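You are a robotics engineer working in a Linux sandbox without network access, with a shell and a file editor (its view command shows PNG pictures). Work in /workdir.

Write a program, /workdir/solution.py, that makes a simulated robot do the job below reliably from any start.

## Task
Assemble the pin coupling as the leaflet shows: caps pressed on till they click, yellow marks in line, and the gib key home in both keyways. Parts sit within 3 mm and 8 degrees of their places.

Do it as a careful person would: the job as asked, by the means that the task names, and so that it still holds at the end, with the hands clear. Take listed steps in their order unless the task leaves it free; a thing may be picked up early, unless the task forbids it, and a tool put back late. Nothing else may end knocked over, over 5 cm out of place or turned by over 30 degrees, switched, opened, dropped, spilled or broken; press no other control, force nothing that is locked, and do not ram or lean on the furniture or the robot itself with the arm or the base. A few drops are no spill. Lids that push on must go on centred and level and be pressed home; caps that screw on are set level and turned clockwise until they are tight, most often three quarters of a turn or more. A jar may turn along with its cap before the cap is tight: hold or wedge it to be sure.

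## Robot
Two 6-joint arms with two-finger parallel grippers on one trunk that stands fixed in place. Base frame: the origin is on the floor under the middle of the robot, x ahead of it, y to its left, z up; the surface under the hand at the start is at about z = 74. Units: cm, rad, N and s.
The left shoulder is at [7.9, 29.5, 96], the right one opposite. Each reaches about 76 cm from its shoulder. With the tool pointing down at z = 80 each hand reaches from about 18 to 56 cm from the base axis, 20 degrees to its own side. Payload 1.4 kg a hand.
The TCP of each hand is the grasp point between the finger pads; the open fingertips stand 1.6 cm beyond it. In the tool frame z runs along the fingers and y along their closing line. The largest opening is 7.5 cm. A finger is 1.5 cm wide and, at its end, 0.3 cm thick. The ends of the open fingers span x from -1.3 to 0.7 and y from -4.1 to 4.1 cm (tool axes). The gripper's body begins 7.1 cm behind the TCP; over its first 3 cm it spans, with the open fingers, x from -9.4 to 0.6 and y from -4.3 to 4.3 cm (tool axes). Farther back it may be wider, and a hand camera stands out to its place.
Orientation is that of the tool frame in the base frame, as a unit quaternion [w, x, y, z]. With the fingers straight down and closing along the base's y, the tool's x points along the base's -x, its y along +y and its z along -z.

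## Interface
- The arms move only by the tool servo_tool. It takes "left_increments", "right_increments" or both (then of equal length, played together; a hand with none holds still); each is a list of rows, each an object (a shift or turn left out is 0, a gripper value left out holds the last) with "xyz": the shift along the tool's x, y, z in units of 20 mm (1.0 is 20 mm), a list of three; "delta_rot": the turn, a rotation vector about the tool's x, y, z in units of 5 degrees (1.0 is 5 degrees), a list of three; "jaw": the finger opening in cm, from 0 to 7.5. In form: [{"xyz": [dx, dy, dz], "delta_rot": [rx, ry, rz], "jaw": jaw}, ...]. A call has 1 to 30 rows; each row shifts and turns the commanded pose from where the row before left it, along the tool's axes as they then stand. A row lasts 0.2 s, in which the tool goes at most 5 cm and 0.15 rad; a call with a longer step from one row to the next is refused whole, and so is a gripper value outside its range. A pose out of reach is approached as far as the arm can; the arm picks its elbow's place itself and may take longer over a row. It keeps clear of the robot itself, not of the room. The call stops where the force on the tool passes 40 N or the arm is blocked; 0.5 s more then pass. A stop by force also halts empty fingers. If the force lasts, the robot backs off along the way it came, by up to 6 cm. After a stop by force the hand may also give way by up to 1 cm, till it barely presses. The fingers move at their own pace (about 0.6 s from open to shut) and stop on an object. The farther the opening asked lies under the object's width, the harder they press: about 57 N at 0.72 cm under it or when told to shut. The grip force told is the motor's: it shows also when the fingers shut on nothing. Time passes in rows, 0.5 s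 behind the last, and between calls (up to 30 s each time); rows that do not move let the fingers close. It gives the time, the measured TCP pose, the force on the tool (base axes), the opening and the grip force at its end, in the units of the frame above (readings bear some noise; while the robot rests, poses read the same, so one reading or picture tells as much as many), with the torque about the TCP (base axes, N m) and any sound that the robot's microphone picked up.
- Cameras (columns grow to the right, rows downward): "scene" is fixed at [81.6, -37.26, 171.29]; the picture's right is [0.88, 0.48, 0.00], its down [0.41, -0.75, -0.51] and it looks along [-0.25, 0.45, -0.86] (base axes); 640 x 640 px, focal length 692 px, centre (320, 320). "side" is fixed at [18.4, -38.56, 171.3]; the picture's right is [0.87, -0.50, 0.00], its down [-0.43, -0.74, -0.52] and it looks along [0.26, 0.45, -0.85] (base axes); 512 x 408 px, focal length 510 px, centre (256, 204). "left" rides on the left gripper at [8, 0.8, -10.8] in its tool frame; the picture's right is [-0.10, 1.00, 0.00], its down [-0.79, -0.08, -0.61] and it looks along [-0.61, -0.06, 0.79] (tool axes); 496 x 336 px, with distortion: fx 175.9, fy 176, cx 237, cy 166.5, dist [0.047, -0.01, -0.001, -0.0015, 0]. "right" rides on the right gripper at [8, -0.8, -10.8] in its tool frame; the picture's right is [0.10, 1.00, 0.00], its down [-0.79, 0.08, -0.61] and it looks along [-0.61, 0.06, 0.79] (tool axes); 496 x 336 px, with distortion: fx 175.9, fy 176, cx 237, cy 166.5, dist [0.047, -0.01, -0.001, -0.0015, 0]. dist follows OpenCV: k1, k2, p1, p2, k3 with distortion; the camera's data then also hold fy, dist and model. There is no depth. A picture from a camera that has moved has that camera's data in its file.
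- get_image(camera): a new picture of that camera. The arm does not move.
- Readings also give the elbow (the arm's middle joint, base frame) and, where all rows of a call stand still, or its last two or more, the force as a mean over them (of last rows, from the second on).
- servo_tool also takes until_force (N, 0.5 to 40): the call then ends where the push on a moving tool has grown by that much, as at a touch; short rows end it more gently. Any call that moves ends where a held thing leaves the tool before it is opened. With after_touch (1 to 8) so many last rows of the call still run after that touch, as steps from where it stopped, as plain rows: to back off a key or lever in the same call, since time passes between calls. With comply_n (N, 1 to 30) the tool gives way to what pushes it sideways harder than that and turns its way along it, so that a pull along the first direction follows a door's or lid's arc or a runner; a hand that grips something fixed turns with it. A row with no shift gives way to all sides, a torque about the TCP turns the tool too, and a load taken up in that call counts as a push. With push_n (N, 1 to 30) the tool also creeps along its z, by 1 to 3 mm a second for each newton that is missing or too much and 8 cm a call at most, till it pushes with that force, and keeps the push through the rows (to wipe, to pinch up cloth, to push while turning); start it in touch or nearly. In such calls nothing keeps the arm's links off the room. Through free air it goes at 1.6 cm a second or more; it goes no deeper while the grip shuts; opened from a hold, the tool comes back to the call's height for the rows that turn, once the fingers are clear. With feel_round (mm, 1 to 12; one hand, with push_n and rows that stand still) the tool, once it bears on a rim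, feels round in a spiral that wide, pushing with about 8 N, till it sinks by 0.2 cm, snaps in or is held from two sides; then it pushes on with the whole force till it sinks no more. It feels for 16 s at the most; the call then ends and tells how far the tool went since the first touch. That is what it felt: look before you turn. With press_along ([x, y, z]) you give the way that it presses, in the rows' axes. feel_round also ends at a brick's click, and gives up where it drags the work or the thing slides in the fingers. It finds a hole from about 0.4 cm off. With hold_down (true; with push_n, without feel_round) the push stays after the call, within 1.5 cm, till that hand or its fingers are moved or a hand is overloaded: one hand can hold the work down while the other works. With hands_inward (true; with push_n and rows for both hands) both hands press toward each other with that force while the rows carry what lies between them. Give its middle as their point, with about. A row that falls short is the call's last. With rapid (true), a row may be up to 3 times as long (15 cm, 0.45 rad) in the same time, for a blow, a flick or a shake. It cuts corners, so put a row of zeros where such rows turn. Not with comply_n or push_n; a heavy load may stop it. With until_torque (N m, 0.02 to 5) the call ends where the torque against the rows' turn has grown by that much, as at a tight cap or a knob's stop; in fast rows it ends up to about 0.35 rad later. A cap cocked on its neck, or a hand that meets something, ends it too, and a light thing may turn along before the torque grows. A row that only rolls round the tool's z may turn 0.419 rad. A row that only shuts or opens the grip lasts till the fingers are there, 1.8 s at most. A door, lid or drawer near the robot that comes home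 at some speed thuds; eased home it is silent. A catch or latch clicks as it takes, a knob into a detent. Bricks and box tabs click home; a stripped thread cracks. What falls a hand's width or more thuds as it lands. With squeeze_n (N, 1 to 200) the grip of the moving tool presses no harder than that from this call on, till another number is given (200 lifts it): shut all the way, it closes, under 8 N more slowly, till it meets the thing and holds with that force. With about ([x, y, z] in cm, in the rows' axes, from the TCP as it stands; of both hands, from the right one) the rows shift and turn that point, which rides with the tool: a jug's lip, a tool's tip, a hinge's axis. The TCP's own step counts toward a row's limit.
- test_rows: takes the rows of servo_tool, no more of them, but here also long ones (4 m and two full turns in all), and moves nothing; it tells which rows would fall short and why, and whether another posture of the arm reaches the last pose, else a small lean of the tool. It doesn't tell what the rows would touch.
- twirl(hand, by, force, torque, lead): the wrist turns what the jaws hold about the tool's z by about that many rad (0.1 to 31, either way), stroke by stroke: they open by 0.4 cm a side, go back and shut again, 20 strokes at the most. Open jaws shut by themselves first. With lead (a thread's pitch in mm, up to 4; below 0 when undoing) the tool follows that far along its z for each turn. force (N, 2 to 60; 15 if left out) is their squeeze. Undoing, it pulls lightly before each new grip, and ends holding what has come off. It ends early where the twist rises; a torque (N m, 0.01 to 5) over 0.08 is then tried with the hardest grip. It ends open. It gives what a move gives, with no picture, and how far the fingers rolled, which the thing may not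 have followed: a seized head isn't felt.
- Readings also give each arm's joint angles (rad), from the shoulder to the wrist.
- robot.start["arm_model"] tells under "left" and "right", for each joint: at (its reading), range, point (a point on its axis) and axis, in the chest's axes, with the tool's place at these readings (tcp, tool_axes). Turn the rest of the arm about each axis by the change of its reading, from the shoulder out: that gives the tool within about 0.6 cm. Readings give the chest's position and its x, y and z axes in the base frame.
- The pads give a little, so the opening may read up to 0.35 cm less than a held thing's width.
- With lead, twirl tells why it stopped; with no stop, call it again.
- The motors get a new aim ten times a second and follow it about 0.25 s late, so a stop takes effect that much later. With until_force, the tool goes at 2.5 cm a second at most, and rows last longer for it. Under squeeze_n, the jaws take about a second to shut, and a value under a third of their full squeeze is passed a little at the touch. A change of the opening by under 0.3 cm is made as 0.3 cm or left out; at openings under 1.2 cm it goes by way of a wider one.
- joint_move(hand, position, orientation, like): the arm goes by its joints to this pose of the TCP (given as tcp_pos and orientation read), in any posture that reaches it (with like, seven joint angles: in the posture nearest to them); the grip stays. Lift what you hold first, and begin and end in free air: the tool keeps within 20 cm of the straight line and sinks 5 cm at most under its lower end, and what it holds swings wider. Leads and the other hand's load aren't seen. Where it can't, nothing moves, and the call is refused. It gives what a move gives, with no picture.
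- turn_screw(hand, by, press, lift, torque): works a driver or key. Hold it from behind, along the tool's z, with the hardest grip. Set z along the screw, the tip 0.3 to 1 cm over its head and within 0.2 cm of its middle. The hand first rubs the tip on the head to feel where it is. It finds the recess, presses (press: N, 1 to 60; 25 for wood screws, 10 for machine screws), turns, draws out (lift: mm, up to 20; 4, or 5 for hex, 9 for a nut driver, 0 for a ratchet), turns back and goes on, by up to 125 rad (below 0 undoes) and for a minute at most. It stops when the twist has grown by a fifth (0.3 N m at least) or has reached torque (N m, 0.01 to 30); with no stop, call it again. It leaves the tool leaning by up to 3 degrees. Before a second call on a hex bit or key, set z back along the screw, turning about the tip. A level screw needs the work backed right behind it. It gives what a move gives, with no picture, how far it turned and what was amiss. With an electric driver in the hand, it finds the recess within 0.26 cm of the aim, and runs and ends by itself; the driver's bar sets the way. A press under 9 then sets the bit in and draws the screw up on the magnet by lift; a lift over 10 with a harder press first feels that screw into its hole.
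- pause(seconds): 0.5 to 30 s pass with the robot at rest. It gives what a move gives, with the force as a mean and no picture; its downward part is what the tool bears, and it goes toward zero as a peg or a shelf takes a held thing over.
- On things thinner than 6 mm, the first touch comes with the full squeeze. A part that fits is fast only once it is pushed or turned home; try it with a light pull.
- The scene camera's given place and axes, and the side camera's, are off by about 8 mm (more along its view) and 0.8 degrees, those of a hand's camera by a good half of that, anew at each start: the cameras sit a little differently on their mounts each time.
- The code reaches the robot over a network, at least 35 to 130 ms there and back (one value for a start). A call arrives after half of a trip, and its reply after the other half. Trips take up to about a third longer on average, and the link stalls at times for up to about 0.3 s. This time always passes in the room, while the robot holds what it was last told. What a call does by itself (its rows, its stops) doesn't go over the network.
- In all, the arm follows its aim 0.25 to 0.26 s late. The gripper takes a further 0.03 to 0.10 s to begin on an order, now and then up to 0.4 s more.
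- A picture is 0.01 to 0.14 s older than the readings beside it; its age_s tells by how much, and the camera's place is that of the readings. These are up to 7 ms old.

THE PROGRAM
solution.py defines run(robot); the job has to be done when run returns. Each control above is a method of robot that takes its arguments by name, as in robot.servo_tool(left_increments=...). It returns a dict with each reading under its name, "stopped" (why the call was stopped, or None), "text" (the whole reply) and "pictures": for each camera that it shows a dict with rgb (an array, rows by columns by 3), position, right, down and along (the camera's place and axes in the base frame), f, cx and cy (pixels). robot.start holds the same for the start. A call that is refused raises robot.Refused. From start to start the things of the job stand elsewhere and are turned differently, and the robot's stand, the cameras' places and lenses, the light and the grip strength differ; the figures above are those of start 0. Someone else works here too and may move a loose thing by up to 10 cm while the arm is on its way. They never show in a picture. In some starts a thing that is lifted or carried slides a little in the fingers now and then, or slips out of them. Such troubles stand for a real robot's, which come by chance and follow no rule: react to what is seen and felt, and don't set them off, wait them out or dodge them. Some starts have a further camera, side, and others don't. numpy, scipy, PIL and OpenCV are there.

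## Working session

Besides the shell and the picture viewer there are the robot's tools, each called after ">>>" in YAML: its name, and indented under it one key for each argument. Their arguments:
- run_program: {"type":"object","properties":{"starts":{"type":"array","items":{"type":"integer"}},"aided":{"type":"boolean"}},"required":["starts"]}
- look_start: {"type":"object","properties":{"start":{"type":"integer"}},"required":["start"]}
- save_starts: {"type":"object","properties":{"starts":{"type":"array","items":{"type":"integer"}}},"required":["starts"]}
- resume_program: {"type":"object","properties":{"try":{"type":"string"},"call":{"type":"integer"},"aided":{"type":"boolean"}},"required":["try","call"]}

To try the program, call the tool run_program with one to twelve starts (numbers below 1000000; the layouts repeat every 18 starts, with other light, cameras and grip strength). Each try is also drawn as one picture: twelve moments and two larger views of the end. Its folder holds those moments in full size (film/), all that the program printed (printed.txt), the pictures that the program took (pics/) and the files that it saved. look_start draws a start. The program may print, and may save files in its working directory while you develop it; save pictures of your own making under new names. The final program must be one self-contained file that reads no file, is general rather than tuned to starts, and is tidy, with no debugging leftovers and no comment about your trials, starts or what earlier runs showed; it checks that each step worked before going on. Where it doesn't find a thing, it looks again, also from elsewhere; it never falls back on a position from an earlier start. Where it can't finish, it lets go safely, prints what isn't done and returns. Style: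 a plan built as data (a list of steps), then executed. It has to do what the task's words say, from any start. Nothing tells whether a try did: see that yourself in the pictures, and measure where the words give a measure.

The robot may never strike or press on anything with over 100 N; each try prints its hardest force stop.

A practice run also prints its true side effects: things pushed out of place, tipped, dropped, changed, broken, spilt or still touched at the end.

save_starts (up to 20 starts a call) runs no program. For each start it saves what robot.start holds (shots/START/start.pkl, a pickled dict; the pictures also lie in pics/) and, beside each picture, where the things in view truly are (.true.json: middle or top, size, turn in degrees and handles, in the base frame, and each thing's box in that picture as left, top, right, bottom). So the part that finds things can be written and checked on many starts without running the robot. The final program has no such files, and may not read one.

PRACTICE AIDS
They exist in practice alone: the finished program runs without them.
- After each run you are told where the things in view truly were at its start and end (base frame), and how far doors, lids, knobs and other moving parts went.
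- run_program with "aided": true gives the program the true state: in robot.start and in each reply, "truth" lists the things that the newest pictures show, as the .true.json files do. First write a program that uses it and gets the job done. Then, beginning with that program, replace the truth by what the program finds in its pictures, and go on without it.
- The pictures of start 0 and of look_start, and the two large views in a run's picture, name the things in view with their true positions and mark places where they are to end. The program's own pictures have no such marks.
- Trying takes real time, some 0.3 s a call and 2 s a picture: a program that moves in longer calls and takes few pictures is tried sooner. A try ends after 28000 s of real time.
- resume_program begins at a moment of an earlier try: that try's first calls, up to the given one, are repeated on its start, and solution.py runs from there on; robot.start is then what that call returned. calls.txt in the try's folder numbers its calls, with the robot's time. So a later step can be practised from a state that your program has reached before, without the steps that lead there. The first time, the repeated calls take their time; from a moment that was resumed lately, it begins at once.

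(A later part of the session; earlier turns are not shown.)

```bash
cd /workdir && cat p/00_head.py p/10_geo.py p/20_kin.py p/30_shape.py p/40_parts.py
```

```text
"""Assembles the pin coupling in the leaflet's order.

One Kalman filter holds the poses of all things and cameras and the arms' own errors. It is fed by
fitting the things' outlines to the pictures. Each part is gripped, lined up over its seat by sight,
pushed home and looked at again before the next step. Lengths are in cm, angles in rad.
"""
import math
from dataclasses import dataclass, replace
from functools import cached_property, lru_cache
from itertools import islice, permutations, product, takewhile

import cv2
import numpy as np
from scipy.linalg import block_diag
from scipy.spatial import ConvexHull
from scipy.spatial.distance import cdist
from scipy.spatial.transform import Rotation

rad, deg = math.radians, math.degrees
norm = np.linalg.norm
X, Y, Z = np.eye(3)


# ---------------------------------------------------------------- poses (4 x 4, cm)

def turn(v):
    return cv2.Rodrigues(np.array(v, float))[0]


def turn_of(R):
    return Rotation.from_matrix(R).as_rotvec()


def pose(p=(0, 0, 0), R=None):
    T = np.eye(4)
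    T[:3, 3] = p
    if R is not None:
        T[:3, :3] = R
    return T


def spun(angle):
    return pose(R=turn(angle * Z))


def inv(T):
    return pose(-T[:3, :3].T @ T[:3, 3], T[:3, :3].T)


def carry(T, points):
    return np.asarray(points, float) @ T[:3, :3].T + T[:3, 3]


def twist(d):
    """The small motion with the shift d[:3] and the rotation vector d[3:]."""
    return pose(d[:3], turn(d[3:]))


def twist_of(T):
    return np.r_[T[:3, 3], turn_of(T[:3, :3])]


def shifted(T, by):
    return pose(T[:3, 3] + by, T[:3, :3])


def first(entry):
    return entry[0]


def unit(v):
    return v / np.maximum(norm(v, axis=-1, keepdims=True), 1e-9)


def wrap(a):
    return (a + math.pi) % (2 * math.pi) - math.pi


def adjoint(T):
    """Takes a twist in the frame T to the same twist in T's parent frame."""
    A = np.zeros((6, 6))
    A[:3, :3] = A[3:, 3:] = T[:3, :3]
    A[:3, 3:] = np.cross(T[:3, 3], T[:3, :3].T).T
    return A


def ramp(x, low, high):
    return np.clip((x - low) / (high - low), 0, 1)


def angle_between(a, b):
    return math.atan2(norm(np.cross(a, b)), a @ b)


def azimuth(v):
    return math.atan2(v[1], v[0])


def spread_of(*sigmas):
    """A covariance of twists, from three deviations in cm and three in degrees."""
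    return np.diag(np.r_[sigmas[:3], np.radians(sigmas[3:])] ** 2)


def spread_in(T, spread):
    """The covariance of a twist in the frame T, as one in T's parent frame."""
    return adjoint(T) @ spread @ adjoint(T).T


def level_spread(T, shift, yaw, lean=0.15, rise=0.015):
    """The spread, in the frame T, of a thing that may be shifted and turned on a level ground."""
    return spread_in(pose(R=T[:3, :3].T), spread_of(shift, shift, rise, lean, lean, yaw))


@lru_cache(maxsize=300)
def disc(radius, step):
    """The points of a square grid that lie in a circle."""
    g = np.arange(-int(radius / step), int(radius / step) + 1) * step
    points = np.stack(np.meshgrid(g, g), -1).reshape(-1, 2)
    return points[norm(points, axis=1) <= radius + 1e-9]


# ---------------------------------------------------------------- the arms' geometry

SIDES = {"left": 1, "right": -1}
LINKS = (((6, 0, 96), Z, 0), ((2, 0, 0), Y, 0), ((0, 0, 26.4), Y, -math.pi / 2),
         ((24.5, 0, 6), Y, -math.pi / 2), ((0, 0, -7.4), X, 0), ((0, 0, 0), Z, 0))
UPPER_ARM, FOREARM, FOREARM_BEND = 26.4, math.hypot(24.5, 6), math.atan2(6, 24.5)
WRIST_TO_TCP = np.array([4.4, 0, 16.63])
LOW = np.array([-2.58, -1.53, -3.0, -1.53, -1.53, -2.05])
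HIGH = np.array([2.58, 2.05, 3.05, 1.53, 1.53, 2.05])
DOWN = np.diag([-1.0, 1.0, -1.0])


def root_of(side):
    return np.array([6.0, 30.0 * side, 96.0])


def chain(side, q):
    """The tool's pose at the joint angles q, and each joint's place and axis."""
    p, R, places, axes = 30.0 * side * Y, np.eye(3), [], []
    for (link, axis, zero), angle in zip(LINKS, q):
        p = p + R @ link
        R = R @ turn(axis * (angle + zero))
        places.append(p)
        axes.append(R @ axis)
    return pose(p + R @ DOWN @ WRIST_TO_TCP, R @ DOWN), np.array(places), np.array(axes)


def angles_of(side, T):
    """The joint angles for a tool pose. Beyond the arm's length the elbow comes out bent backward."""
    wrist = T[:3, 3] - T[:3, :3] @ WRIST_TO_TCP - root_of(side)
    swing = azimuth(wrist)
    M = turn(-swing * Z) @ T[:3, :3] @ DOWN
    pitch = math.atan2(M[0, 2], M[2, 2])
    u, v = math.hypot(*wrist[:2]) - 2 + 7.4 * math.sin(pitch), wrist[2] + 7.4 * math.cos(pitch)
    c = (u * u + v * v - UPPER_ARM ** 2 - FOREARM ** 2) / (2 * UPPER_ARM * FOREARM)
    bend = math.acos(max(c, -1)) if c <= 1 else -math.acosh(c)
    shoulder = math.atan2(u, v) - math.atan2(FOREARM * math.sin(bend), UPPER_ARM + FOREARM * math.cos(bend))
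    elbow = bend + FOREARM_BEND
    return np.array([swing, shoulder, elbow, pitch - shoulder - elbow + math.pi,
                     -math.asin(np.clip(M[1, 2], -1, 1)), math.atan2(M[1, 0], M[1, 1])])


def leeway(q):
    """How far the joints are from their limits; the elbow counts by the turn of the hand that it could make up for."""
    bend = q[2] - FOREARM_BEND
    return min((q - LOW).min(), (HIGH - q).min(), 0.27 * bend * abs(bend))


def attitude(heading, tilt):
    """The fingers point down and, by tilt, toward the heading; they close on a level line across it."""
    return turn(heading * Z) @ turn(-tilt * Y) @ DOWN


def tilt_of(T):
    return math.atan2(-T[2, 0], -T[2, 2])


def sag_rates(places, axes, tool, load):
    """The torque of the arm's weight and its load on joints 2 to 5, each as a share of its usual size."""
    masses = np.array([1.2, 1.0, 0.45, 0.4, 0.7, load])
    centres = np.array([places[1:3].mean(0), places[2:4].mean(0), places[3:5].mean(0),
                        places[4], carry(tool, (-4.4, 0, -9.6)), tool[:3, 3]])
    torques = [0.098 * masses[j - 1:] @ np.cross(centres[j - 1:] - places[j], -Z) @ axes[j] for j in range(1, 5)]
    return np.array(torques) / (8, 5, 1, 1)


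def mount_of(side):
    """The hand camera's nominal pose in the tool frame."""
    along = unit(np.array([-0.609, -0.060 * side, 0.791]))
    right = unit(np.cross(along, Z))
    return pose((8, 0.8 * side, -10.8), np.c_[right, np.cross(along, right), along])


# ---------------------------------------------------------------- shapes

class Drum:
    """An upright cylinder, less its holes."""

    def __init__(self, r, z0, z1, at=(0, 0), holes=()):
        self.r, self.z0, self.z1, self.at, self.holes = r, z0, z1, np.array(at, float), holes
        a = np.linspace(0, 2 * math.pi, 24, endpoint=False)
        ring = self.at + r * np.c_[np.cos(a), np.sin(a)]
        self.corners = np.vstack([np.c_[ring, np.full(len(a), z)] for z in (z0, z1)])

    def span(self, o, d, grow):
        """Where the rays from o along d enter and leave."""
        x, y, (dx, dy, dz) = o[:, 0] - self.at[0], o[:, 1] - self.at[1], d.T + 1e-11
        a, b = dx * dx + dy * dy, x * dx + y * dy
        square = b * b - a * (x * x + y * y - (self.r + grow) ** 2)
        root = np.sqrt(np.maximum(square, 0))
        u, v = (self.z0 - grow - o[:, 2]) / dz, (self.z1 + grow - o[:, 2]) / dz
        near = np.maximum((-b - root) / a, np.minimum(u, v))
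        far = np.minimum((-b + root) / a, np.maximum(u, v))
        return near, np.where(square > 0, far, near - 1)

    def distance(self, p):
        side = norm(p[:, :2] - self.at, axis=1) - self.r
        ends = np.maximum(self.z0 - p[:, 2], p[:, 2] - self.z1)
        return np.where((side > 0) & (ends > 0), np.hypot(side, ends), np.maximum(side, ends))


class Hull:
    """The convex hull of some corners."""

    holes = ()

    def __init__(self, corners):
        self.corners = np.array(corners, float)
        self.planes = np.unique(ConvexHull(self.corners).equations.round(6), axis=0)

    def span(self, o, d, grow):
        rate = self.planes[:, :3] @ d.T + 1e-11
        t = (grow - self.planes[:, 3:] - self.planes[:, :3] @ o.T) / rate
        return np.where(rate < 0, t, -1e9).max(0), np.where(rate > 0, t, 1e9).min(0)

    def distance(self, p):
        return (self.planes[:, :3] @ p.T + self.planes[:, 3:]).max(0)


def block(xs, ys, zs):
    return Hull([(x, y, z) for x in xs for y in ys for z in zs])


def points_along(a, b, step):
    """Points about a step apart on a line, each with the line's direction."""
    length = math.dist(a, b)
    n = max(1, int(length / step))
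    return np.concatenate([a, (b - a) / length]) + np.outer((np.arange(n) + 0.5) / n, np.concatenate([b - a, (0, 0, 0)]))


def skin_of(solid, step):
    """Points about a step apart all over a solid, its corners among them."""
    points = [solid.corners]
    for a, b, c in solid.corners[ConvexHull(solid.corners).simplices]:
        n = int(max(norm(b - a), norm(c - a), norm(c - b)) / step) + 1
        u, v = np.triu_indices(n + 1)
        points.append(a + np.outer(u, b - a) / n + np.outer(n - v, c - a) / n)
    points = np.vstack(points)
    return points[np.unique(np.round(points / step), axis=0, return_index=True)[1]]


class Shape:
    """Solids that hide what is behind them, and the edges that they show in a picture."""

    def __init__(self, *solids, slack=-0.04, contrast=1.0, fuzz=0.15):
        self.solids, self.slack = list(solids), slack
        self.contrast = contrast     # how well its edges show
        self.fuzz = fuzz             # pixels by which its whole outline may look too large or too small
        self.rims, self.walls, self.lines = [], [], []

    def drum(self, r, z0, z1, bevel=(0, 0), at=(0, 0), holes=(), notch=0):
        """Adds a cylinder. bevel gives the chamfers of its two rims, notch the half width of a gap toward +y."""
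        self.solids.append(Drum(r, z0, z1, at, holes))
        self.walls.append((r, z0 + bevel[0], z1 - bevel[1], at, notch))
        self.rims += [(r, z1, at, 1, 1, bevel[1], notch), (r, z0, at, 1, -1, bevel[0], notch)]
        return self

    def mouth(self, r, z, at=(0, 0), up=1, bevel=0.05, notch=0):
        self.rims.append((r, z, at, -1, up, bevel, notch))
        return self

    def path(self, *points):
        self.lines += [(np.array(a, float), np.array(b, float)) for a, b in zip(points, points[1:])]
        return self

    def box(self, xs, ys, zs):
        self.solids.append(block(xs, ys, zs))
        outline = [(xs[i], ys[j]) for i, j in ((0, 0), (1, 0), (1, 1), (0, 1), (0, 0))]
        for z in zs:
            self.path(*[(x, y, z) for x, y in outline])
        for x, y in outline[1:]:
            self.path((x, y, zs[0]), (x, y, zs[1]))
        return self

    @cached_property
    def corners(self):
        return np.vstack([solid.corners for solid in self.solids])

    @cached_property
    def middle(self):
        return (self.corners.min(0) + self.corners.max(0)) / 2

    @cached_property
    def radius(self):
        return norm(self.corners - self.middle, axis=1).max()

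    @cached_property
    def skin(self):
        return np.vstack([skin_of(solid, 0.5) for solid in self.solids])

    @cached_property
    def core(self):
        """Points well inside it."""
        low, high = self.corners.min(0), self.corners.max(0)
        points = np.random.default_rng(0).uniform(low, high, (4000, 3))
        inside = self.distance(points) < -min(0.25, (high - low).min() / 4)
        for hole in [hole for solid in self.solids for hole in solid.holes]:
            inside &= hole.distance(points) > 0.1
        return points[inside][:150]

    def distance(self, p):
        return np.min([solid.distance(p) for solid in self.solids], axis=0)

    def may_hide(self, T, eye, point, radius):
        way, off = eye - point, carry(T, self.middle) - point
        return norm(off - np.clip(off @ way / (way @ way), 0, 1) * way) < self.radius + radius

    def hides(self, points, eye, grow=-0.04):
        """Which of the points the shape hides from the eye."""
        reach, hidden = norm(eye - points, axis=1), np.zeros(len(points), bool)
        way = (eye - points) / reach[:, None]
        for solid in self.solids:
            near, far = solid.span(points, way, grow)
            near, far = np.maximum(near, 0.03), np.minimum(far, reach)
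            if solid.holes and (far > near).any():
                spans = [hole.span(points, way, 0.05 + max(grow, 0)) for hole in solid.holes]
                for a, b in spans + spans[::-1]:
                    near = np.where((a <= near) & (b > near), b, near)
            hidden |= far > near
        return hidden

    @lru_cache(maxsize=500)
    def samples(self, step):
        """Points along the rims, with their radial directions and their rims' data, and points along the lines."""
        rims, lines = [np.zeros((0, 9))], [np.zeros((0, 6))]
        for r, z, at, out, up, bevel, notch in self.rims:
            n = max(10, int(2 * math.pi * r / step))
            a = (np.arange(n) + 0.5) * 2 * math.pi / n
            radial = np.c_[np.cos(a), np.sin(a), np.zeros(n)]
            p = np.r_[at, z] + r * radial
            rims.append(np.c_[p, radial, np.tile((out, up, bevel), (n, 1))][(abs(p[:, 0]) >= notch) | (p[:, 1] < 0)])
        for a, b in self.lines:
            lines.append(points_along(a, b, step))
        return np.vstack(rims), np.vstack(lines)

    def edges(self, eye, step):
        """Points on the edges that the eye sees, their tangents, and their weights: creases count less."""
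        rims, lines = self.samples(1.25 ** round(math.log(step, 1.25)))
        p, radial, (out, up, bevel) = rims[:, :3], rims[:, 3:6], rims[:, 6:].T
        flat, side = up * (eye[2] - p[:, 2]), out * ((eye - p) * radial).sum(1)
        crease, keep = (flat > 0) & (side > 0), (flat > 0) | (side > 0)
        share = np.where(crease, 0.5, (flat > 0) != (flat + side > 0))
        shown = p - (bevel * share * out)[:, None] * radial - np.outer(bevel * (1 - share) * up, Z)
        lines = [lines]
        for r, z0, z1, at, notch in self.walls:
            v = eye[:2] - at
            for sign in (1, -1) if norm(v) > 1.2 * r else ():
                a = azimuth(v) + sign * math.acos(r / norm(v))
                x, y = at[0] + r * math.cos(a), at[1] + r * math.sin(a)
                if abs(x) >= notch or y < 0:
                    lines.append(points_along(np.array([x, y, z0]), np.array([x, y, z1]), step))
        lines = np.vstack(lines)
        seen = ~self.hides(np.vstack([p[keep], lines[:, :3]]), eye)
        tangents = np.vstack([radial[keep][:, [1, 0, 2]] * (-1, 1, 1), lines[:, 3:]])
        weights = np.concatenate([1 - 0.5 * crease[keep], np.ones(len(lines))])
        return np.vstack([shown[keep], lines[:, :3]])[seen], tangents[seen], weights[seen]


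# ---------------------------------------------------------------- the things of the job
# Each has z along its axis and its origin under its foot. Marks lie toward +x, keyways toward +y.

TABLE = 74.0
PLATE_TOP, FLANGE_TOP, HUB_TOP = 0.8, 5.2, 3.4
PIN_PLACES = [(3.4 * math.cos(a), 3.4 * math.sin(a)) for a in np.radians([45, 135, 225, 315])]
RACK_PITCH = (-7.2, -2.4, 2.4, 7.2)


def marked(shape, start, z):
    return shape.path((4.8, 0.3, z), (start, 0.3, z), (start, -0.3, z), (4.8, -0.3, z))


def lower_half():
    holes = [Drum(0.53, FLANGE_TOP - 1.6, 9, at) for at in PIN_PLACES] + [Drum(1.03, FLANGE_TOP - 1, 9)]
    shape = Shape(Drum(3, PLATE_TOP, FLANGE_TOP - 1)).box((-6, 6), (-6, 6), (0, PLATE_TOP))
    shape.drum(4.9, FLANGE_TOP - 1.8, FLANGE_TOP, (0, 0.03), holes=holes).mouth(1.0, FLANGE_TOP, bevel=0.06)
    for at in PIN_PLACES:
        shape.mouth(0.5, FLANGE_TOP, at, bevel=0.06)
        shape.solids.append(Drum(0.7, PLATE_TOP, PLATE_TOP + 0.5, 4.8 * np.sign(at)))
    return marked(shape, 3.52, FLANGE_TOP)


def upper_half():
    shape = Shape().drum(4.9, 0, 1.4, (0.05, 0.05), holes=[Drum(1.15, -1, 3, at) for at in PIN_PLACES])
    shape.drum(1.9, 1.4, HUB_TOP, (0, 0.05), holes=[Drum(1.02, 1, 4), block((-0.33, 0.33), (0, 1.36), (1, 4))])
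    for at in PIN_PLACES:
        shape.mouth(1.15, 1.4, at).mouth(1.15, 0, at, up=-1)
    shape.mouth(1.02, HUB_TOP, notch=0.36)
    shape.path((0.34, 1.02, HUB_TOP), (0.34, 1.36, HUB_TOP), (-0.34, 1.36, HUB_TOP), (-0.34, 1.02, HUB_TOP))
    return marked(shape, 3.0, 1.4)


def shaft():
    shape = Shape().drum(1.0, 0, 6.2, (0.08, 0.08), holes=[block((-0.33, 0.33), (0.68, 2), (-1, 7))], notch=0.33)
    return with_keyway(shape)


def with_keyway(shape):
    return shape.path((0.33, 0.94, 0), (0.33, 0.94, 6.2), (0.33, 0.68, 6.2),
                      (-0.33, 0.68, 6.2), (-0.33, 0.94, 6.2), (-0.33, 0.94, 0))


def gib_key():
    shape = Shape(block((-0.3, 0.3), (-0.3, 0.3), (0, 2.6)), block((-0.3, 0.3), (-0.3, 1.1), (2.5, 3.9)))
    profile = [(-0.3, 0), (0.3, 0), (0.3, 2.5), (1.1, 2.5), (1.1, 3.9), (-0.3, 3.9), (-0.3, 0)]
    for x in (-0.3, 0.3):
        shape.path(*[(x, y, z) for y, z in profile])
    for y, z in profile[1:]:
        shape.path((-0.3, y, z), (0.3, y, z))
    return shape


def pin():
    shape = Shape(contrast=0.78).drum(0.5, 0, 1.35, (0.12, 0)).drum(0.8, 1.35, 1.8, (0.03, 0.04))
    return shape.drum(0.5, 1.8, 3.8, (0, 0.04)).drum(0.3, 3.8, 4.5, (0, 0.04))


def centring_piece():
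    return Shape().drum(1.0, 0, 0.6, (0.1, 0)).drum(1.6, 0.6, 1.6, (0.05, 0.05)).drum(1.0, 1.6, 2.2, (0, 0.1))


def ring(height, bore, bevel, fuzz):
    shape = Shape(fuzz=fuzz).drum(1.1, 0, height, (bevel, bevel), holes=[Drum(bore, -1, 3)])
    return shape.mouth(bore, height).mouth(bore, 0, up=-1)


def cap():
    return Shape().drum(0.79, 0, 1.1, (0.05, 0.1)).mouth(0.33, 0, up=-1)


def rack(length, width, height, holes=(), pegs=()):
    shape = Shape().box((-length / 2, length / 2), (-width / 2, width / 2), (0, height))
    for x, r in holes:
        shape.mouth(r, height, (x, 0), bevel=0)
    shape.solids += [Drum(0.78, height, 2.0, (x, 0)) for x in pegs]
    return shape


def leaflet():
    panel = [(0, -21.2, 0), (0, 21.2, 0), (15.5, 21.2, 26.1), (15.5, -21.2, 26.1)]
    return Shape(Hull(panel + [(19.3, -21.2, 0), (19.3, 21.2, 0)])).path(*panel, panel[0])


@dataclass(eq=False)
class Hold:
    """A way to have a part between the pads."""
    width: float
    pinch: tuple             # the point between the pads
    rise: float              # how high that is over the fingertips
    headings: tuple = (0,)   # of the fingers, in degrees, when the part stands
    lying: bool = True       # it also serves when the part doesn't
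    cost: float = 0.0


@dataclass(eq=False)
class Kind:
    name: str
    shape: Shape
    colour: str
    count: int = 1
    rests: tuple = (0,)      # the tilts, in degrees, at which it can rest on a table
    keyed: bool = False      # its turn about its own axis matters
    two_way: bool = False    # either end may be up
    mark: tuple = None       # where its yellow mark is
    sockets: tuple = ()      # x, z, depth, and by how many degrees each thing that can stand there leans
    holds: tuple = ()
    squeeze: float = 200
    mass: float = 0.0
    wobble: float = 0.3      # by how many degrees it can lean in its seat
    also: tuple = ()         # other colours that show on it

    @property
    def shows(self):
        return self.colour, *self.also


BASE = Kind("lower half", lower_half(), "grey", keyed=True, mark=(4.2, 0, FLANGE_TOP), also=("dark",))
LEAFLET = Kind("leaflet", leaflet(), "grey", keyed=True, also=("dark", "red", "tan", "yellow"))
PIN_RACK = Kind("pin rack", rack(19.0, 4.6, 2.0, [(x, 0.54) for x in RACK_PITCH]), "tan", keyed=True,
                sockets=tuple((x, 0.6, 1.4, {"pin": 0, "gib key": 18}) for x in RACK_PITCH))
WASHER_RACK = Kind("washer rack", rack(18.8, 4.4, 1.17, pegs=RACK_PITCH), "tan", keyed=True,
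                   sockets=tuple((x, 2.0, 0.5, {"washer": 0}) for x in RACK_PITCH))
KEY_RACK = Kind("key rack", rack(19.0, 5.0, 2.0, [(-6.4, 1.04), (0, 1.04), (6.4, 0.46)]), "tan", keyed=True,
                sockets=((6.4, 0.6, 1.4, {"gib key": 0}),))
CENTRING = Kind("centring piece", centring_piece(), "tan", rests=(0, 43, 90), two_way=True,
                holds=(Hold(3.2, (0, 0, 1.33), 0.38), Hold(2.0, (0, 0, 1.98), 0.25, cost=3.0)))
PIN = Kind("pin", pin(), "grey", 4, rests=(0, 98.5, 78), wobble=1.2,
           holds=(Hold(1.0, (0, 0, 2.8), 0.65), Hold(1.0, (0, 0, 3.35), 0.5, cost=1.5)))
WASHER = Kind("washer", ring(0.4, 0.53, 0.04, 0.15), "yellow", 4, two_way=True, also=("tan",),
              holds=(Hold(2.2, (0, 0, 0.2), 0.45), Hold(2.2, (0, 0, 0.3), 0.16, cost=2.0)))
BUFFER = Kind("buffer", ring(1.6, 0.51, 0.14, 0.5), "dark", 4, rests=(0, 90), two_way=True,
              holds=(Hold(2.2, (0, 0, 0.9), 0.55),), squeeze=40)
CAP = Kind("cap", cap(), "red", 4, rests=(0, 90, 180), holds=(Hold(1.6, (0, 0, 0.65), 0.42),), squeeze=35)
UPPER = Kind("upper half", upper_half(), "grey", keyed=True, mark=(3.9, 0, 1.4), mass=0.6, also=("dark", "tan", "yellow"),
             holds=(Hold(3.8, (0, 0, 2.4), 0.65, tuple(range(0, 360, 15))),))
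SHAFT = Kind("shaft", shaft(), "grey", rests=(0, 90), keyed=True, two_way=True, mass=0.15,
             holds=(Hold(2.0, (0, 0, 4.6), 0.7, tuple(a for a in range(0, 360, 15) if 20 < a % 180 < 160)),))
KEY = Kind("gib key", gib_key(), "dark", rests=(90, -90), keyed=True,
           holds=(Hold(0.6, (0, 0.95, 3.3), 0.5, (90, 270), False), Hold(0.6, (0, 0.4, 3.3), 0.55, (90, 270), False),
                  Hold(1.4, (0, 0.4, 3.2), 0.4, (), cost=0.5)))
KEYWAY, PLAIN_SHAFT = with_keyway(Shape(*SHAFT.shape.solids)), Shape().drum(1.0, 0, 6.2, (0.08, 0.08))
RACKS = (PIN_RACK, WASHER_RACK, KEY_RACK)
FIXTURES = (BASE, *RACKS)
PARTS = (UPPER, SHAFT, CENTRING, PIN, BUFFER, CAP, WASHER, KEY)


# ---------------------------------------------------------------- the gripper, in the tool frame

PAD_NEAR, PAD_FAR, PAD_END, PAD_FLARE = 0.25, -0.85, 1.6, 0.92
FINGER = ((PAD_END, -0.03, 0.28), (-1.11, 0.1, 0.77), (-4.9, 0.28, 2.35), (-7.1, 0.28, 2.35))  # z, inner y, outer y
HAND_BODY = (block((-9.4, 0.6), (-4.3, 4.3), (-10.8, -6.6)), block((-8.2, -0.6), (-3.8, 3.8), (-21, -10.8)))
HAND_CAMERA = (block((-1, 8), (-1.4, 1.4), (-12.6, -11.2)),
               Hull([(x, y, z) for y in (-2.4, 2.4) for x, z in ((8.4, -10.2), (10, -12), (8.4, -13.4), (6.8, -11.6))]))


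def pad_far_edge(z):
    return PAD_FAR - PAD_FLARE * (PAD_END - z)


def finger_solids(sign, width):
    def section(z, inner, outer):
        return [(x, sign * (width / 2 + y), z) for x in (PAD_NEAR, pad_far_edge(z)) for y in (inner, outer)]
    return [Hull(section(*a) + section(*b)) for a, b in zip(FINGER, FINGER[1:])]


@lru_cache(maxsize=200)
def gripper(width):
    """Fingers and body at an opening, with the finger edges that the hand's own camera sees."""
    shape = Shape(*finger_solids(1, width), *finger_solids(-1, width), *HAND_BODY, slack=0.05)
    for sign in (1, -1):
        shape.path(*[(PAD_NEAR, sign * (width / 2 + y), z) for z, y in [(PAD_END, 0.05)] + [(f[0], f[2]) for f in FINGER[:3]]])
        shape.path(*[(pad_far_edge(z), sign * (width / 2 + y), z) for z, y, _ in FINGER[:2]])
    return shape


@lru_cache(maxsize=1)
def hand_skin():
    """Points on the shut hand: each with the side that it moves to on opening and the room that it needs."""
    rows = []
    for sign in (1, -1):
        for solid, step in zip(finger_solids(sign, 0), (0.3, 0.6, 0.9)):
            p = skin_of(solid, step)
            rows.append(np.c_[p, np.full(len(p), sign), 0.12 + 0.06 * (PAD_END - p[:, 2])])
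    for solid, step in zip(HAND_BODY + HAND_CAMERA, (1.0, 2.0, 0.8, 0.8)):
        p = skin_of(solid, step)
        rows.append(np.c_[p, np.zeros(len(p)), np.full(len(p), 0.7)])
    return np.vstack(rows)
```

```bash
cd /workdir && cat p/50_view.py p/60_belief.py
```

```text
# ---------------------------------------------------------------- pictures

EDGE_NOISE = 0.35   # pixels


@dataclass
class Outline:
    points: np.ndarray    # in the shape's frame
    uv: np.ndarray
    normals: np.ndarray
    weights: np.ndarray
    share: float          # how much of it is in view

    def thinned(self, most):
        some = np.linspace(0, len(self.uv) - 1, min(most, len(self.uv))).astype(int)
        return Outline(self.points[some], self.uv[some], self.normals[some], self.weights[some], self.share)


@dataclass
class Fit:
    T: np.ndarray
    seen: np.ndarray      # the pose that suits the picture best, though it may be off along the line of sight
    H: np.ndarray         # what the picture tells of a twist from the expected pose: H twist = g
    g: np.ndarray
    rate: float           # how well the edges agree
    surprise: float       # the squared distance from the expected pose, in deviations
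    loose: bool           # whether it had to be sought over more than a few pixels


class View:
    """One picture and the frame of its camera."""

    def __init__(self, picture, frame):
        self.rgb, self.frame = picture["rgb"].astype(np.float32), frame
        self.size = np.array(self.rgb.shape[1::-1])
        self.f = np.array([picture["f"], picture.get("fy", picture["f"])])
        self.c = np.array([picture["cx"], picture["cy"]]) - 0.5
        self.dist = np.array(picture.get("dist", np.zeros(5)), float)
        self.table_colour, self.fields, self.robot, self.seen = None, {}, [], {}

    @property
    def eye(self):
        return self.frame.T[:3, 3]

    def robot_shapes(self):
        return [(shape, self.frame.T @ at) for shape, at in self.robot]

    def depth(self, points):
        return (points - self.eye) @ self.frame.T[:3, 2]

    def pixels(self, points):
        """Where points of the base frame show; those behind or far beside the camera go outside the picture."""
        q = (points - self.eye) @ self.frame.T[:3, :3]
        depth = np.maximum(np.maximum(q[..., 2], 1e-6), np.hypot(q[..., 0], q[..., 1]) / 2.2)
        x, y = q[..., 0] / depth, q[..., 1] / depth
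        r2 = x * x + y * y
        k1, k2, p1, p2, k3 = self.dist
        g = 1 + r2 * (k1 + r2 * (k2 + r2 * k3))
        return np.stack([x * g + 2 * p1 * x * y + p2 * (r2 + 2 * x * x),
                         y * g + 2 * p2 * x * y + p1 * (r2 + 2 * y * y)], -1) * self.f + self.c

    def on_plane(self, uv, z):
        K = np.array([[self.f[0], 0, self.c[0]], [0, self.f[1], self.c[1]], [0, 0, 1]])
        flat = cv2.undistortPoints(np.array(uv, float).reshape(-1, 1, 2), K, self.dist).reshape(-1, 2)
        rays = np.c_[flat, np.ones(len(flat))] @ self.frame.T[:3, :3].T
        return self.eye + rays * ((z - self.eye[2]) / np.minimum(rays[:, 2], -1e-3))[:, None]

    def scale(self, point):
        """Pixels to a centimetre at that point."""
        return self.f[0] / max(self.depth(point), 0.7 * norm(point - self.eye), 1.0)

    def shows(self, uv, margin=2):
        u, v = uv[..., 0], uv[..., 1]
        return (u >= margin) & (v >= margin) & (u < self.size[0] - margin - 1) & (v < self.size[1] - margin - 1)

    @staticmethod
    def read(image, uv, how=cv2.INTER_LINEAR, border=cv2.BORDER_REPLICATE):
        grid = np.asarray(uv, np.float32).reshape(-1, uv.shape[-2], 2)
        return cv2.remap(image, grid, None, how, borderMode=border).reshape(*uv.shape[:-1], *image.shape[2:])

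    def paint(self, placed, grow=0):
        """The mask of some shapes at their poses, grown by some pixels."""
        mask = np.zeros(self.rgb.shape[:2], np.uint8)
        for shape, T in placed:
            for solid in shape.solids:
                corners = carry(T, solid.corners)
                if (self.depth(corners) > 0.3).sum() > 2:
                    uv = np.round(self.pixels(corners[self.depth(corners) > 0.3]) * 8).astype(np.int32)
                    cv2.fillConvexPoly(mask, cv2.convexHull(uv), 1, shift=3)
        return cv2.dilate(mask, cv2.getStructuringElement(cv2.MORPH_ELLIPSE, (2 * grow + 1,) * 2)) > 0

    def balance(self, covered, known):
        """Takes the table's colour as the measure of all others; known is what it was in the last picture."""
        uv = np.mgrid[4:self.size[0]:8, 4:self.size[1]:8].reshape(2, -1).T
        p = self.on_plane(uv, TABLE)
        uv = uv[(abs(p[:, 0] - 52) < 22) & (abs(p[:, 1]) < 52) & ~covered[uv[:, 1], uv[:, 0]]]
        self.table_colour = self.rgb.mean((0, 1)) if known is None else known
        if len(uv) > 40:
            colours = self.read(cv2.blur(self.rgb, (5, 5)), uv) + 1
            blue = colours[:, 2] / colours[:, 0]
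            found = np.median(colours[blue > 0.93 * np.percentile(blue, 85)], axis=0)
            if known is None or found[2] / found[0] > 0.93 * known[2] / known[0]:
                self.table_colour = found

    @cached_property
    def tones(self):
        """Brightness and two hue channels, in which shadows on the table hardly show."""
        r, g, b = np.moveaxis(self.rgb * (110 / self.table_colour), -1, 0)
        return np.dstack([(r + g + b) / 3, 0.8 * (2 * r - g - b), 0.8 * (g - b)]).astype(np.float32)

    @cached_property
    def colours(self):
        """For each colour's name, how surely each pixel has it; "any" is all that is not the table.
        "warmth" tells how much less blue than the table it is."""
        r, g, b = np.moveaxis(np.log(cv2.GaussianBlur(self.rgb, (0, 0), 0.8) * (110 / self.table_colour) + 8), -1, 0)
        shade, vivid = math.log(118) - (r + g + b) / 3, ramp(r - b, 0.42, 0.62)
        red = vivid * ramp(r - g - 0.6 * (r - b), 0.0, 0.12)
        dark = (1 - vivid) * ramp(shade, 0.55, 0.85)
        other = np.maximum(ramp(2 * r - g - b, 0.09, 0.19), ramp(shade, 0.9, 1.2))
        maps = {"warmth": 2 * r - g - b, "any": other, "red": red, "tan": vivid - red, "dark": dark * other,
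                "yellow": vivid * ramp(2 * g - r - b, 0.18, 0.28),
                "grey": other * (1 - vivid) * ramp(shade, 1.2, 0.9)}
        return {name: m.astype(np.float32) for name, m in maps.items()}

    def field(self, blur):
        """Edge strength (0 to 1) times the cosine and sine of twice the edge normal's angle."""
        if blur not in self.fields:
            if blur:
                self.fields[blur] = cv2.GaussianBlur(self.field(0), (0, 0), blur) * math.sqrt(1 + 0.5 * blur ** 2)
            else:
                soft = cv2.GaussianBlur(self.tones, (0, 0), 0.7)
                gx, gy = (cv2.Sobel(soft, -1, i, 1 - i) / (8 * soft[..., :1] + 240) for i in (1, 0))
                a, b = (gx * gx - gy * gy).sum(2), 2 * (gx * gy).sum(2)
                power = (gx * gx + gy * gy).sum(2)
                self.fields[0] = np.dstack([a, b]) / (power + 0.017 ** 2 + 3 * np.median(power))[..., None]
        return self.fields[blur]

    def sees(self, points, blockers):
        seen = self.shows(self.pixels(points))
        for shape, T in blockers if seen.any() else ():
            back = inv(T)
            seen[seen] = ~shape.hides(carry(back, points[seen]), carry(back, self.eye), shape.slack)
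        return seen

    def before(self, shape, T, placed):
        """Those of the placed shapes that may stand in the way of a shape at T."""
        middle = carry(T, shape.middle)
        return [(other, where) for other, where in placed if other.may_hide(where, self.eye, middle, shape.radius + 0.5)]

    def outline(self, shape, T, blockers, spacing=1.5):
        step = max(spacing / self.scale(T[:3, 3]), 0.06)
        points, tangents, weights = shape.edges(carry(inv(T), self.eye), step)
        seen = self.sees(carry(T, points), blockers)
        uv, ahead = self.pixels(carry(T, [points[seen], points[seen] + 0.01 * tangents[seen]]))
        return Outline(points[seen], uv, unit(ahead - uv)[:, ::-1] * (-1, 1), weights[seen], seen.sum() / max(len(seen), 1))

    def support(self, line, uv=None, blur=0):
        """How well the picture's edges follow an outline at each of its points: about 1 at best, 0 by chance."""
        field = self.read(self.field(blur), line.uv if uv is None else uv, border=cv2.BORDER_CONSTANT)
        x, y = line.normals.T.astype(np.float32)
        return field[..., 0] * (x * x - y * y) + field[..., 1] * (2 * x * y)

    def agreement(self, line, uv=None, blur=0):
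        return self.support(line, uv, blur) @ line.weights / max(line.weights.sum(), 1.0)

    def nearest_edges(self, line, reach):
        """The distance along each normal to the likeliest edge, and that edge's contrast."""
        s = np.arange(-reach - 1, reach + 1.01, 0.25)
        across = line.uv[:, None] + s[None, :, None] * line.normals[:, None]
        beside = (line.normals[:, ::-1] * (1, -1))[:, None]
        profile = self.read(self.tones, np.stack([across + k * beside for k in (-0.8, 0, 0.8)]), cv2.INTER_CUBIC).mean(0)
        g, s = norm(profile[:, 4:] - profile[:, :-4], axis=2), s[2:-2]
        peak = (g[:, 1:-1] >= g[:, :-2]) & (g[:, 1:-1] >= g[:, 2:])
        merit = peak * g[:, 1:-1] ** 0.4 * np.exp(-0.5 * (s[1:-1] / reach) ** 2)
        i, k = merit.argmax(1) + 1, np.arange(len(g))
        a, b, c = g[k, i - 1], g[k, i], g[k, i + 1]
        return s[i] + np.clip(0.125 * (a - c) / np.minimum(a - 2 * b + c, -1e-6), -0.25, 0.25), b * (merit.max(1) > 0)

    def flow(self, T, points):
        """How the pixels of points in the frame T move with a twist of that frame: points by 2 by 6."""
        uv = self.pixels(carry(T, points + 0.01 * np.eye(4, 3)[:, None]))
        shift = np.moveaxis(uv[:3] - uv[3], 0, -1) / 0.01
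        return np.concatenate([shift, np.cross(points[:, None], shift)], -1)

    def pull(self, T, line, reach):
        """The normal equations, in a twist of T, that draw an outline onto the picture's edges."""
        off, contrast = self.nearest_edges(line, reach)
        J = np.einsum("nk,nkj->nj", line.normals, self.flow(T, line.points))
        w = line.weights * np.minimum(contrast / 10, 1) ** 2 / (1 + (off / (0.4 * reach)) ** 2)
        w *= 2 / math.sqrt(len(w)) / EDGE_NOISE ** 2
        return J.T @ (J * w[:, None]), J.T @ (w * off)

    def sweep(self, T, line, spread):
        """The best place for an outline among those that spread allows, and its agreement there."""
        line, centre = line.thinned(70), line.points.mean(0)
        flow = self.flow(T, np.vstack([centre, line.points]))
        doubt = flow[0] @ spread @ flow[0].T + 0.2 * np.eye(2)
        reach = math.sqrt(np.linalg.eigvalsh(doubt)[1])
        blur = 1.0 if reach < 4 else 2.0
        offsets = disc(min(round(3.5 * reach), 40), blur)
        far = (offsets @ np.linalg.inv(doubt) * offsets).sum(1)
        twists, far = offsets[far < 12.5] @ np.linalg.solve(doubt, flow[0] @ spread), far[far < 12.5]
        moves = twists.astype(np.float32) @ flow[1:].reshape(-1, 6).T.astype(np.float32)
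        scores = self.agreement(line, line.uv.astype(np.float32) + moves.reshape(len(far), -1, 2), blur) - 0.01 * far
        return T @ twist(twists[scores.argmax()]), scores.max()

    def fit(self, shape, T, spread, blockers):
        """Fits a shape that is expected at T, with spread as the covariance in its frame."""
        line = self.outline(shape, T, blockers, 2.5)
        if len(line.uv) < 8:
            return None
        ray = line.points.mean(0) - carry(inv(T), self.eye)
        ray = np.r_[ray, 0, 0, 0] * shape.fuzz / max(norm(line.uv.std(0)), 1.0)
        blind = np.outer(ray, ray)
        expected, spread = spread, spread + blind + spread_of(*[0.01] * 3, *[0.1] * 3)
        now, prior = self.sweep(T, line, spread)[0], np.linalg.inv(spread)
        flow = self.flow(T, line.points)
        loose = np.einsum("nki,ij,nkj->n", flow, spread, flow).max() > 2.5 ** 2
        for reach in (4, 3, 2.5, 1.8, 1.2, 1.2) if loose else (2, 1.4, 1.2):
            line = self.outline(shape, now, blockers)
            if len(line.uv) < 8:
                return None
            H, g = self.pull(now, line, reach)
            gone = twist_of(inv(T) @ now)
            g = g + H @ gone
            best = np.linalg.solve(H + prior, g)
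            now = T @ twist(best)
        soften, line = np.linalg.inv(np.eye(6) + H @ blind), self.outline(shape, now, blockers)
        if len(line.uv) < 8:
            return None
        return Fit(T @ twist(expected @ prior @ best), now, soften @ H, soften @ g,
                   self.agreement(line) / shape.contrast, best @ prior @ best, loose)


# ---------------------------------------------------------------- what is known, and how well

class Belief:
    """The joint covariance of the errors of all frames."""

    def __init__(self):
        self.P, self.members, self.stamp = np.zeros((0, 0)), [], 0

    def add(self, member, spread):
        member.at = len(self.P) + np.arange(len(spread))
        self.P = block_diag(self.P, spread)
        self.members.append(member)

    def drop(self, member):
        self.members.remove(member)
        self.P = np.delete(np.delete(self.P, member.at, 0), member.at, 1)
        for other in self.members:
            if other.at[0] > member.at[0]:
                other.at = other.at - len(member.at)

    def loosen(self, at, spread, keep=1.0):
        self.P[at] *= np.reshape(keep, (-1, 1))
        self.P[:, at] *= keep
        self.P[np.ix_(at, at)] += spread

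    def recast(self, at, A):
        """These errors are A times all the errors from now on."""
        self.P[at] = A @ self.P
        self.P[:, at] = self.P @ A.T

    def absorb(self, A, H, g):
        """Learns that H A errors = g, where H is the information."""
        PA = self.P @ A.T
        gain = PA @ np.linalg.inv(np.eye(len(H)) + H @ A @ PA)
        self.P -= gain @ H @ PA.T
        self.P = (self.P + self.P.T) / 2
        errors = gain @ g
        for member in self.members:
            member.correct(errors[member.at])
        self.stamp += 1


class Frame:
    """A pose in a parent frame, or in the base frame if there is none."""

    def __init__(self, belief, local, spread, parent=None):
        self.belief, self.local, self.parent, self.stamp = belief, local, parent, None
        belief.add(self, spread)

    @property
    def T(self):
        if self.stamp != self.belief.stamp:
            self.world, self.stamp = self.locate(), self.belief.stamp
        return self.world

    def locate(self):
        return self.parent.T @ self.local if self.parent else self.local

    def correct(self, errors):
        self.local = self.local @ twist(errors)

    def rates(self):
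        """The twist in the base frame that each error gives this frame."""
        J = self.parent.rates() if self.parent else np.zeros((6, len(self.belief.P)))
        J[:, self.at] += adjoint(self.T)
        return J

    def rates_from(self, other):
        """The same in its own frame, as seen from another."""
        return adjoint(inv(self.T)) @ (self.rates() - (other.rates() if other else 0))

    def doubt(self, other=None):
        A = self.rates_from(other)
        return A @ self.belief.P @ A.T

    def attach(self, parent):
        """From now on it moves with that parent."""
        self.belief.recast(self.at, self.rates_from(parent))
        self.local, self.parent = inv(parent.T) @ self.T if parent else self.T, parent

    def copy(self):
        """A frame that stays where this one is now."""
        twin = Frame(self.belief, self.T, np.zeros((6, 6)))
        self.belief.recast(twin.at, self.rates_from(None))
        return twin

    def loosen(self, spread):
        self.belief.loosen(self.at, spread)

    def rebase(self, V):
        """The pose V in this frame is the frame from now on."""
        self.belief.recast(self.at, adjoint(inv(V)) @ np.eye(len(self.belief.P))[self.at])
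        self.local = self.local @ V
        self.belief.stamp += 1

    def reset(self, local, spread, parent=None):
        """Forgets what was known of it."""
        self.belief.loosen(self.at, spread, 0.0)
        self.local, self.parent = local, parent
        self.belief.stamp += 1


class Thing(Frame):
    def __init__(self, belief, kind, local, spread, parent=None):
        super().__init__(belief, local, spread, parent)
        self.kind, self.state, self.merit = kind, "loose" if kind.holds else "fixed", 0.0
        self.turn_known = kind is not SHAFT
        self.depth = 0.0     # how far it has to be lifted to come free

    @property
    def middle(self):
        return carry(self.T, self.kind.shape.middle)


DRIFT = np.radians([0.1, 0.12, 0.15, 0.25, 0.25, 0.25])     # how far each joint strays from the model with posture
JITTER = np.radians([0.11, 0.06, 0.06, 0.09, 0.08, 0.08])   # and from one move to the next
PLAY = np.radians([0.11, 0, 0, 0, 0, 0])                    # how far its link trails its reading
LAG = np.radians([0.03, 0.2, 0.07, 0.21, 0.2, 0.2])         # and its reading its command


class Hand(Frame):
    """The true tool frame of one arm. Its errors: 6 joint offsets, 4 sags and 6 passing joint errors."""

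    def __init__(self, belief, name, reply):
        super().__init__(belief, None, np.diag(np.r_[np.radians([2] * 6 + [1.2] * 4), DRIFT] ** 2))
        self.name, self.side = name, SIDES[name]
        self.errors, self.play, self.lag, self.finger_looks = np.zeros(16), np.zeros(6), np.zeros(6), 0
        self.held, self.hold = None, None
        self.read(reply)
        self.idle = self.force     # what the force reads while nothing pushes on the hand
        self.camera = Frame(belief, mount_of(self.side), spread_of(0.3, 0.3, 0.3, 0.45, 0.45, 0.45), self)

    def read(self, reply):
        w, x, y, z = reply[self.name + "_orientation"]
        tool = pose(reply[self.name + "_tcp_pos"], Rotation.from_quat([x, y, z, w]).as_matrix())
        self.q, self.width = angles_of(self.side, tool), reply[self.name + "_grip_width"]
        self.force, self.squeeze = np.array(reply[self.name + "_ft_force"]), reply[self.name + "_finger_force"]
        self.shares = self.shares_at(self.q)
        self.belief.stamp += 1

    def shares_at(self, q):
        """How each of the arm's errors adds to each joint's angle."""
        tool, places, axes = chain(self.side, q)
        rates = sag_rates(places, axes, tool, self.held.kind.mass if self.held else 0.0)
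        return np.c_[np.eye(6), np.eye(6)[:, 1:5] * rates, np.eye(6)]

    @property
    def true_q(self):
        return self.q + self.shares @ self.errors - self.play

    def locate(self):
        tool, self.places, self.axes = chain(self.side, self.true_q)
        return tool

    def correct(self, errors):
        self.errors = self.errors + errors

    def rates(self):
        self.locate()
        J = np.zeros((6, len(self.belief.P)))
        J[:, self.at] = np.r_[np.cross(self.places, self.axes).T, self.axes.T] @ self.shares
        return J

    def stir(self, travel, strain=1.0):
        """After a move in which the joints went that far, the passing errors are known less well."""
        keep = 0.97 * math.exp(-norm(travel) / 0.6)
        self.errors[10:] *= keep
        self.belief.loosen(self.at[10:], np.diag((1 - keep ** 2) * DRIFT ** 2 + (strain * JITTER) ** 2), keep)
        self.belief.stamp += 1

    def reading_for(self, q):
        """What the joints read, but for their play, when they truly stand at q."""
        return q - self.shares_at(q - self.shares @ self.errors) @ self.errors

    def leeway_at(self, q):
        """How far from their limits the joints read when they truly stand at q."""
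        return leeway(q - self.shares @ self.errors)

    @property
    def shape(self):
        return gripper(round(self.width, 2))

    def grips(self, hold):
        return 0.7 * hold.width - 0.2 < self.width < hold.width + 0.3

    def balls(self, q=None):
        """The balls round the arm at true joint angles, and round where its readings then put it."""
        q = self.true_q if q is None else q
        return np.array([arm_balls(self.side, q), arm_balls(self.side, q - self.shares @ self.errors)])

    def allow_slip(self, shift, angle, along_sight=0.0):
        """The held part may have slid and turned between the pads, and more so where the hand's camera can't tell."""
        pads = inv(self.held.local) @ pose(carry(self.held.local, self.hold.pinch))
        sight = np.r_[along_sight * unit(carry(inv(self.held.local), self.camera.local[:3, 3]) - self.hold.pinch), 0, 0, 0]
        self.held.loosen(spread_in(pads, spread_of(shift, 0.1 * shift, shift, 0.1 * angle, angle, 0.1 * angle)) + np.outer(sight, sight))


def arm_balls(side, q):
    """Balls that take in an arm: x, y, z and radius."""
    tool, places, _ = chain(side, q)
    links = [(places[1], places[2], 4.5), (places[2], places[3], 5.5), (places[3], places[4], 5.0),
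             (places[4], carry(tool, (-4.4, 0, -7)), 5.5)]
    balls = [np.r_[a + (b - a) * s, r] for a, b, r in links for s in np.linspace(0, 1, int(norm(b - a) / 4) + 2)]
    hand = [(-1.5, 0, -2, 3.8), (-4.4, 4, -6.5, 4.5), (-4.4, -4, -6.5, 4.5), (3.5, 0, -12, 1.8), (8.4, 0, -11.8, 2.5)]
    return np.array(balls + [np.r_[carry(tool, b[:3]), b[3]] for b in hand])


def arm_shape(side, q):
    """An arm's links up to the wrist, roughly, in the base frame."""
    places = chain(side, q)[1]
    star = 5.0 * np.vstack([np.eye(3), -np.eye(3), unit(block((-1, 1), (-1, 1), (-1, 1)).corners)])
    return Shape(*[Hull(np.vstack([a + star, b + star])) for a, b in zip(places[1:4], places[2:5])])
```

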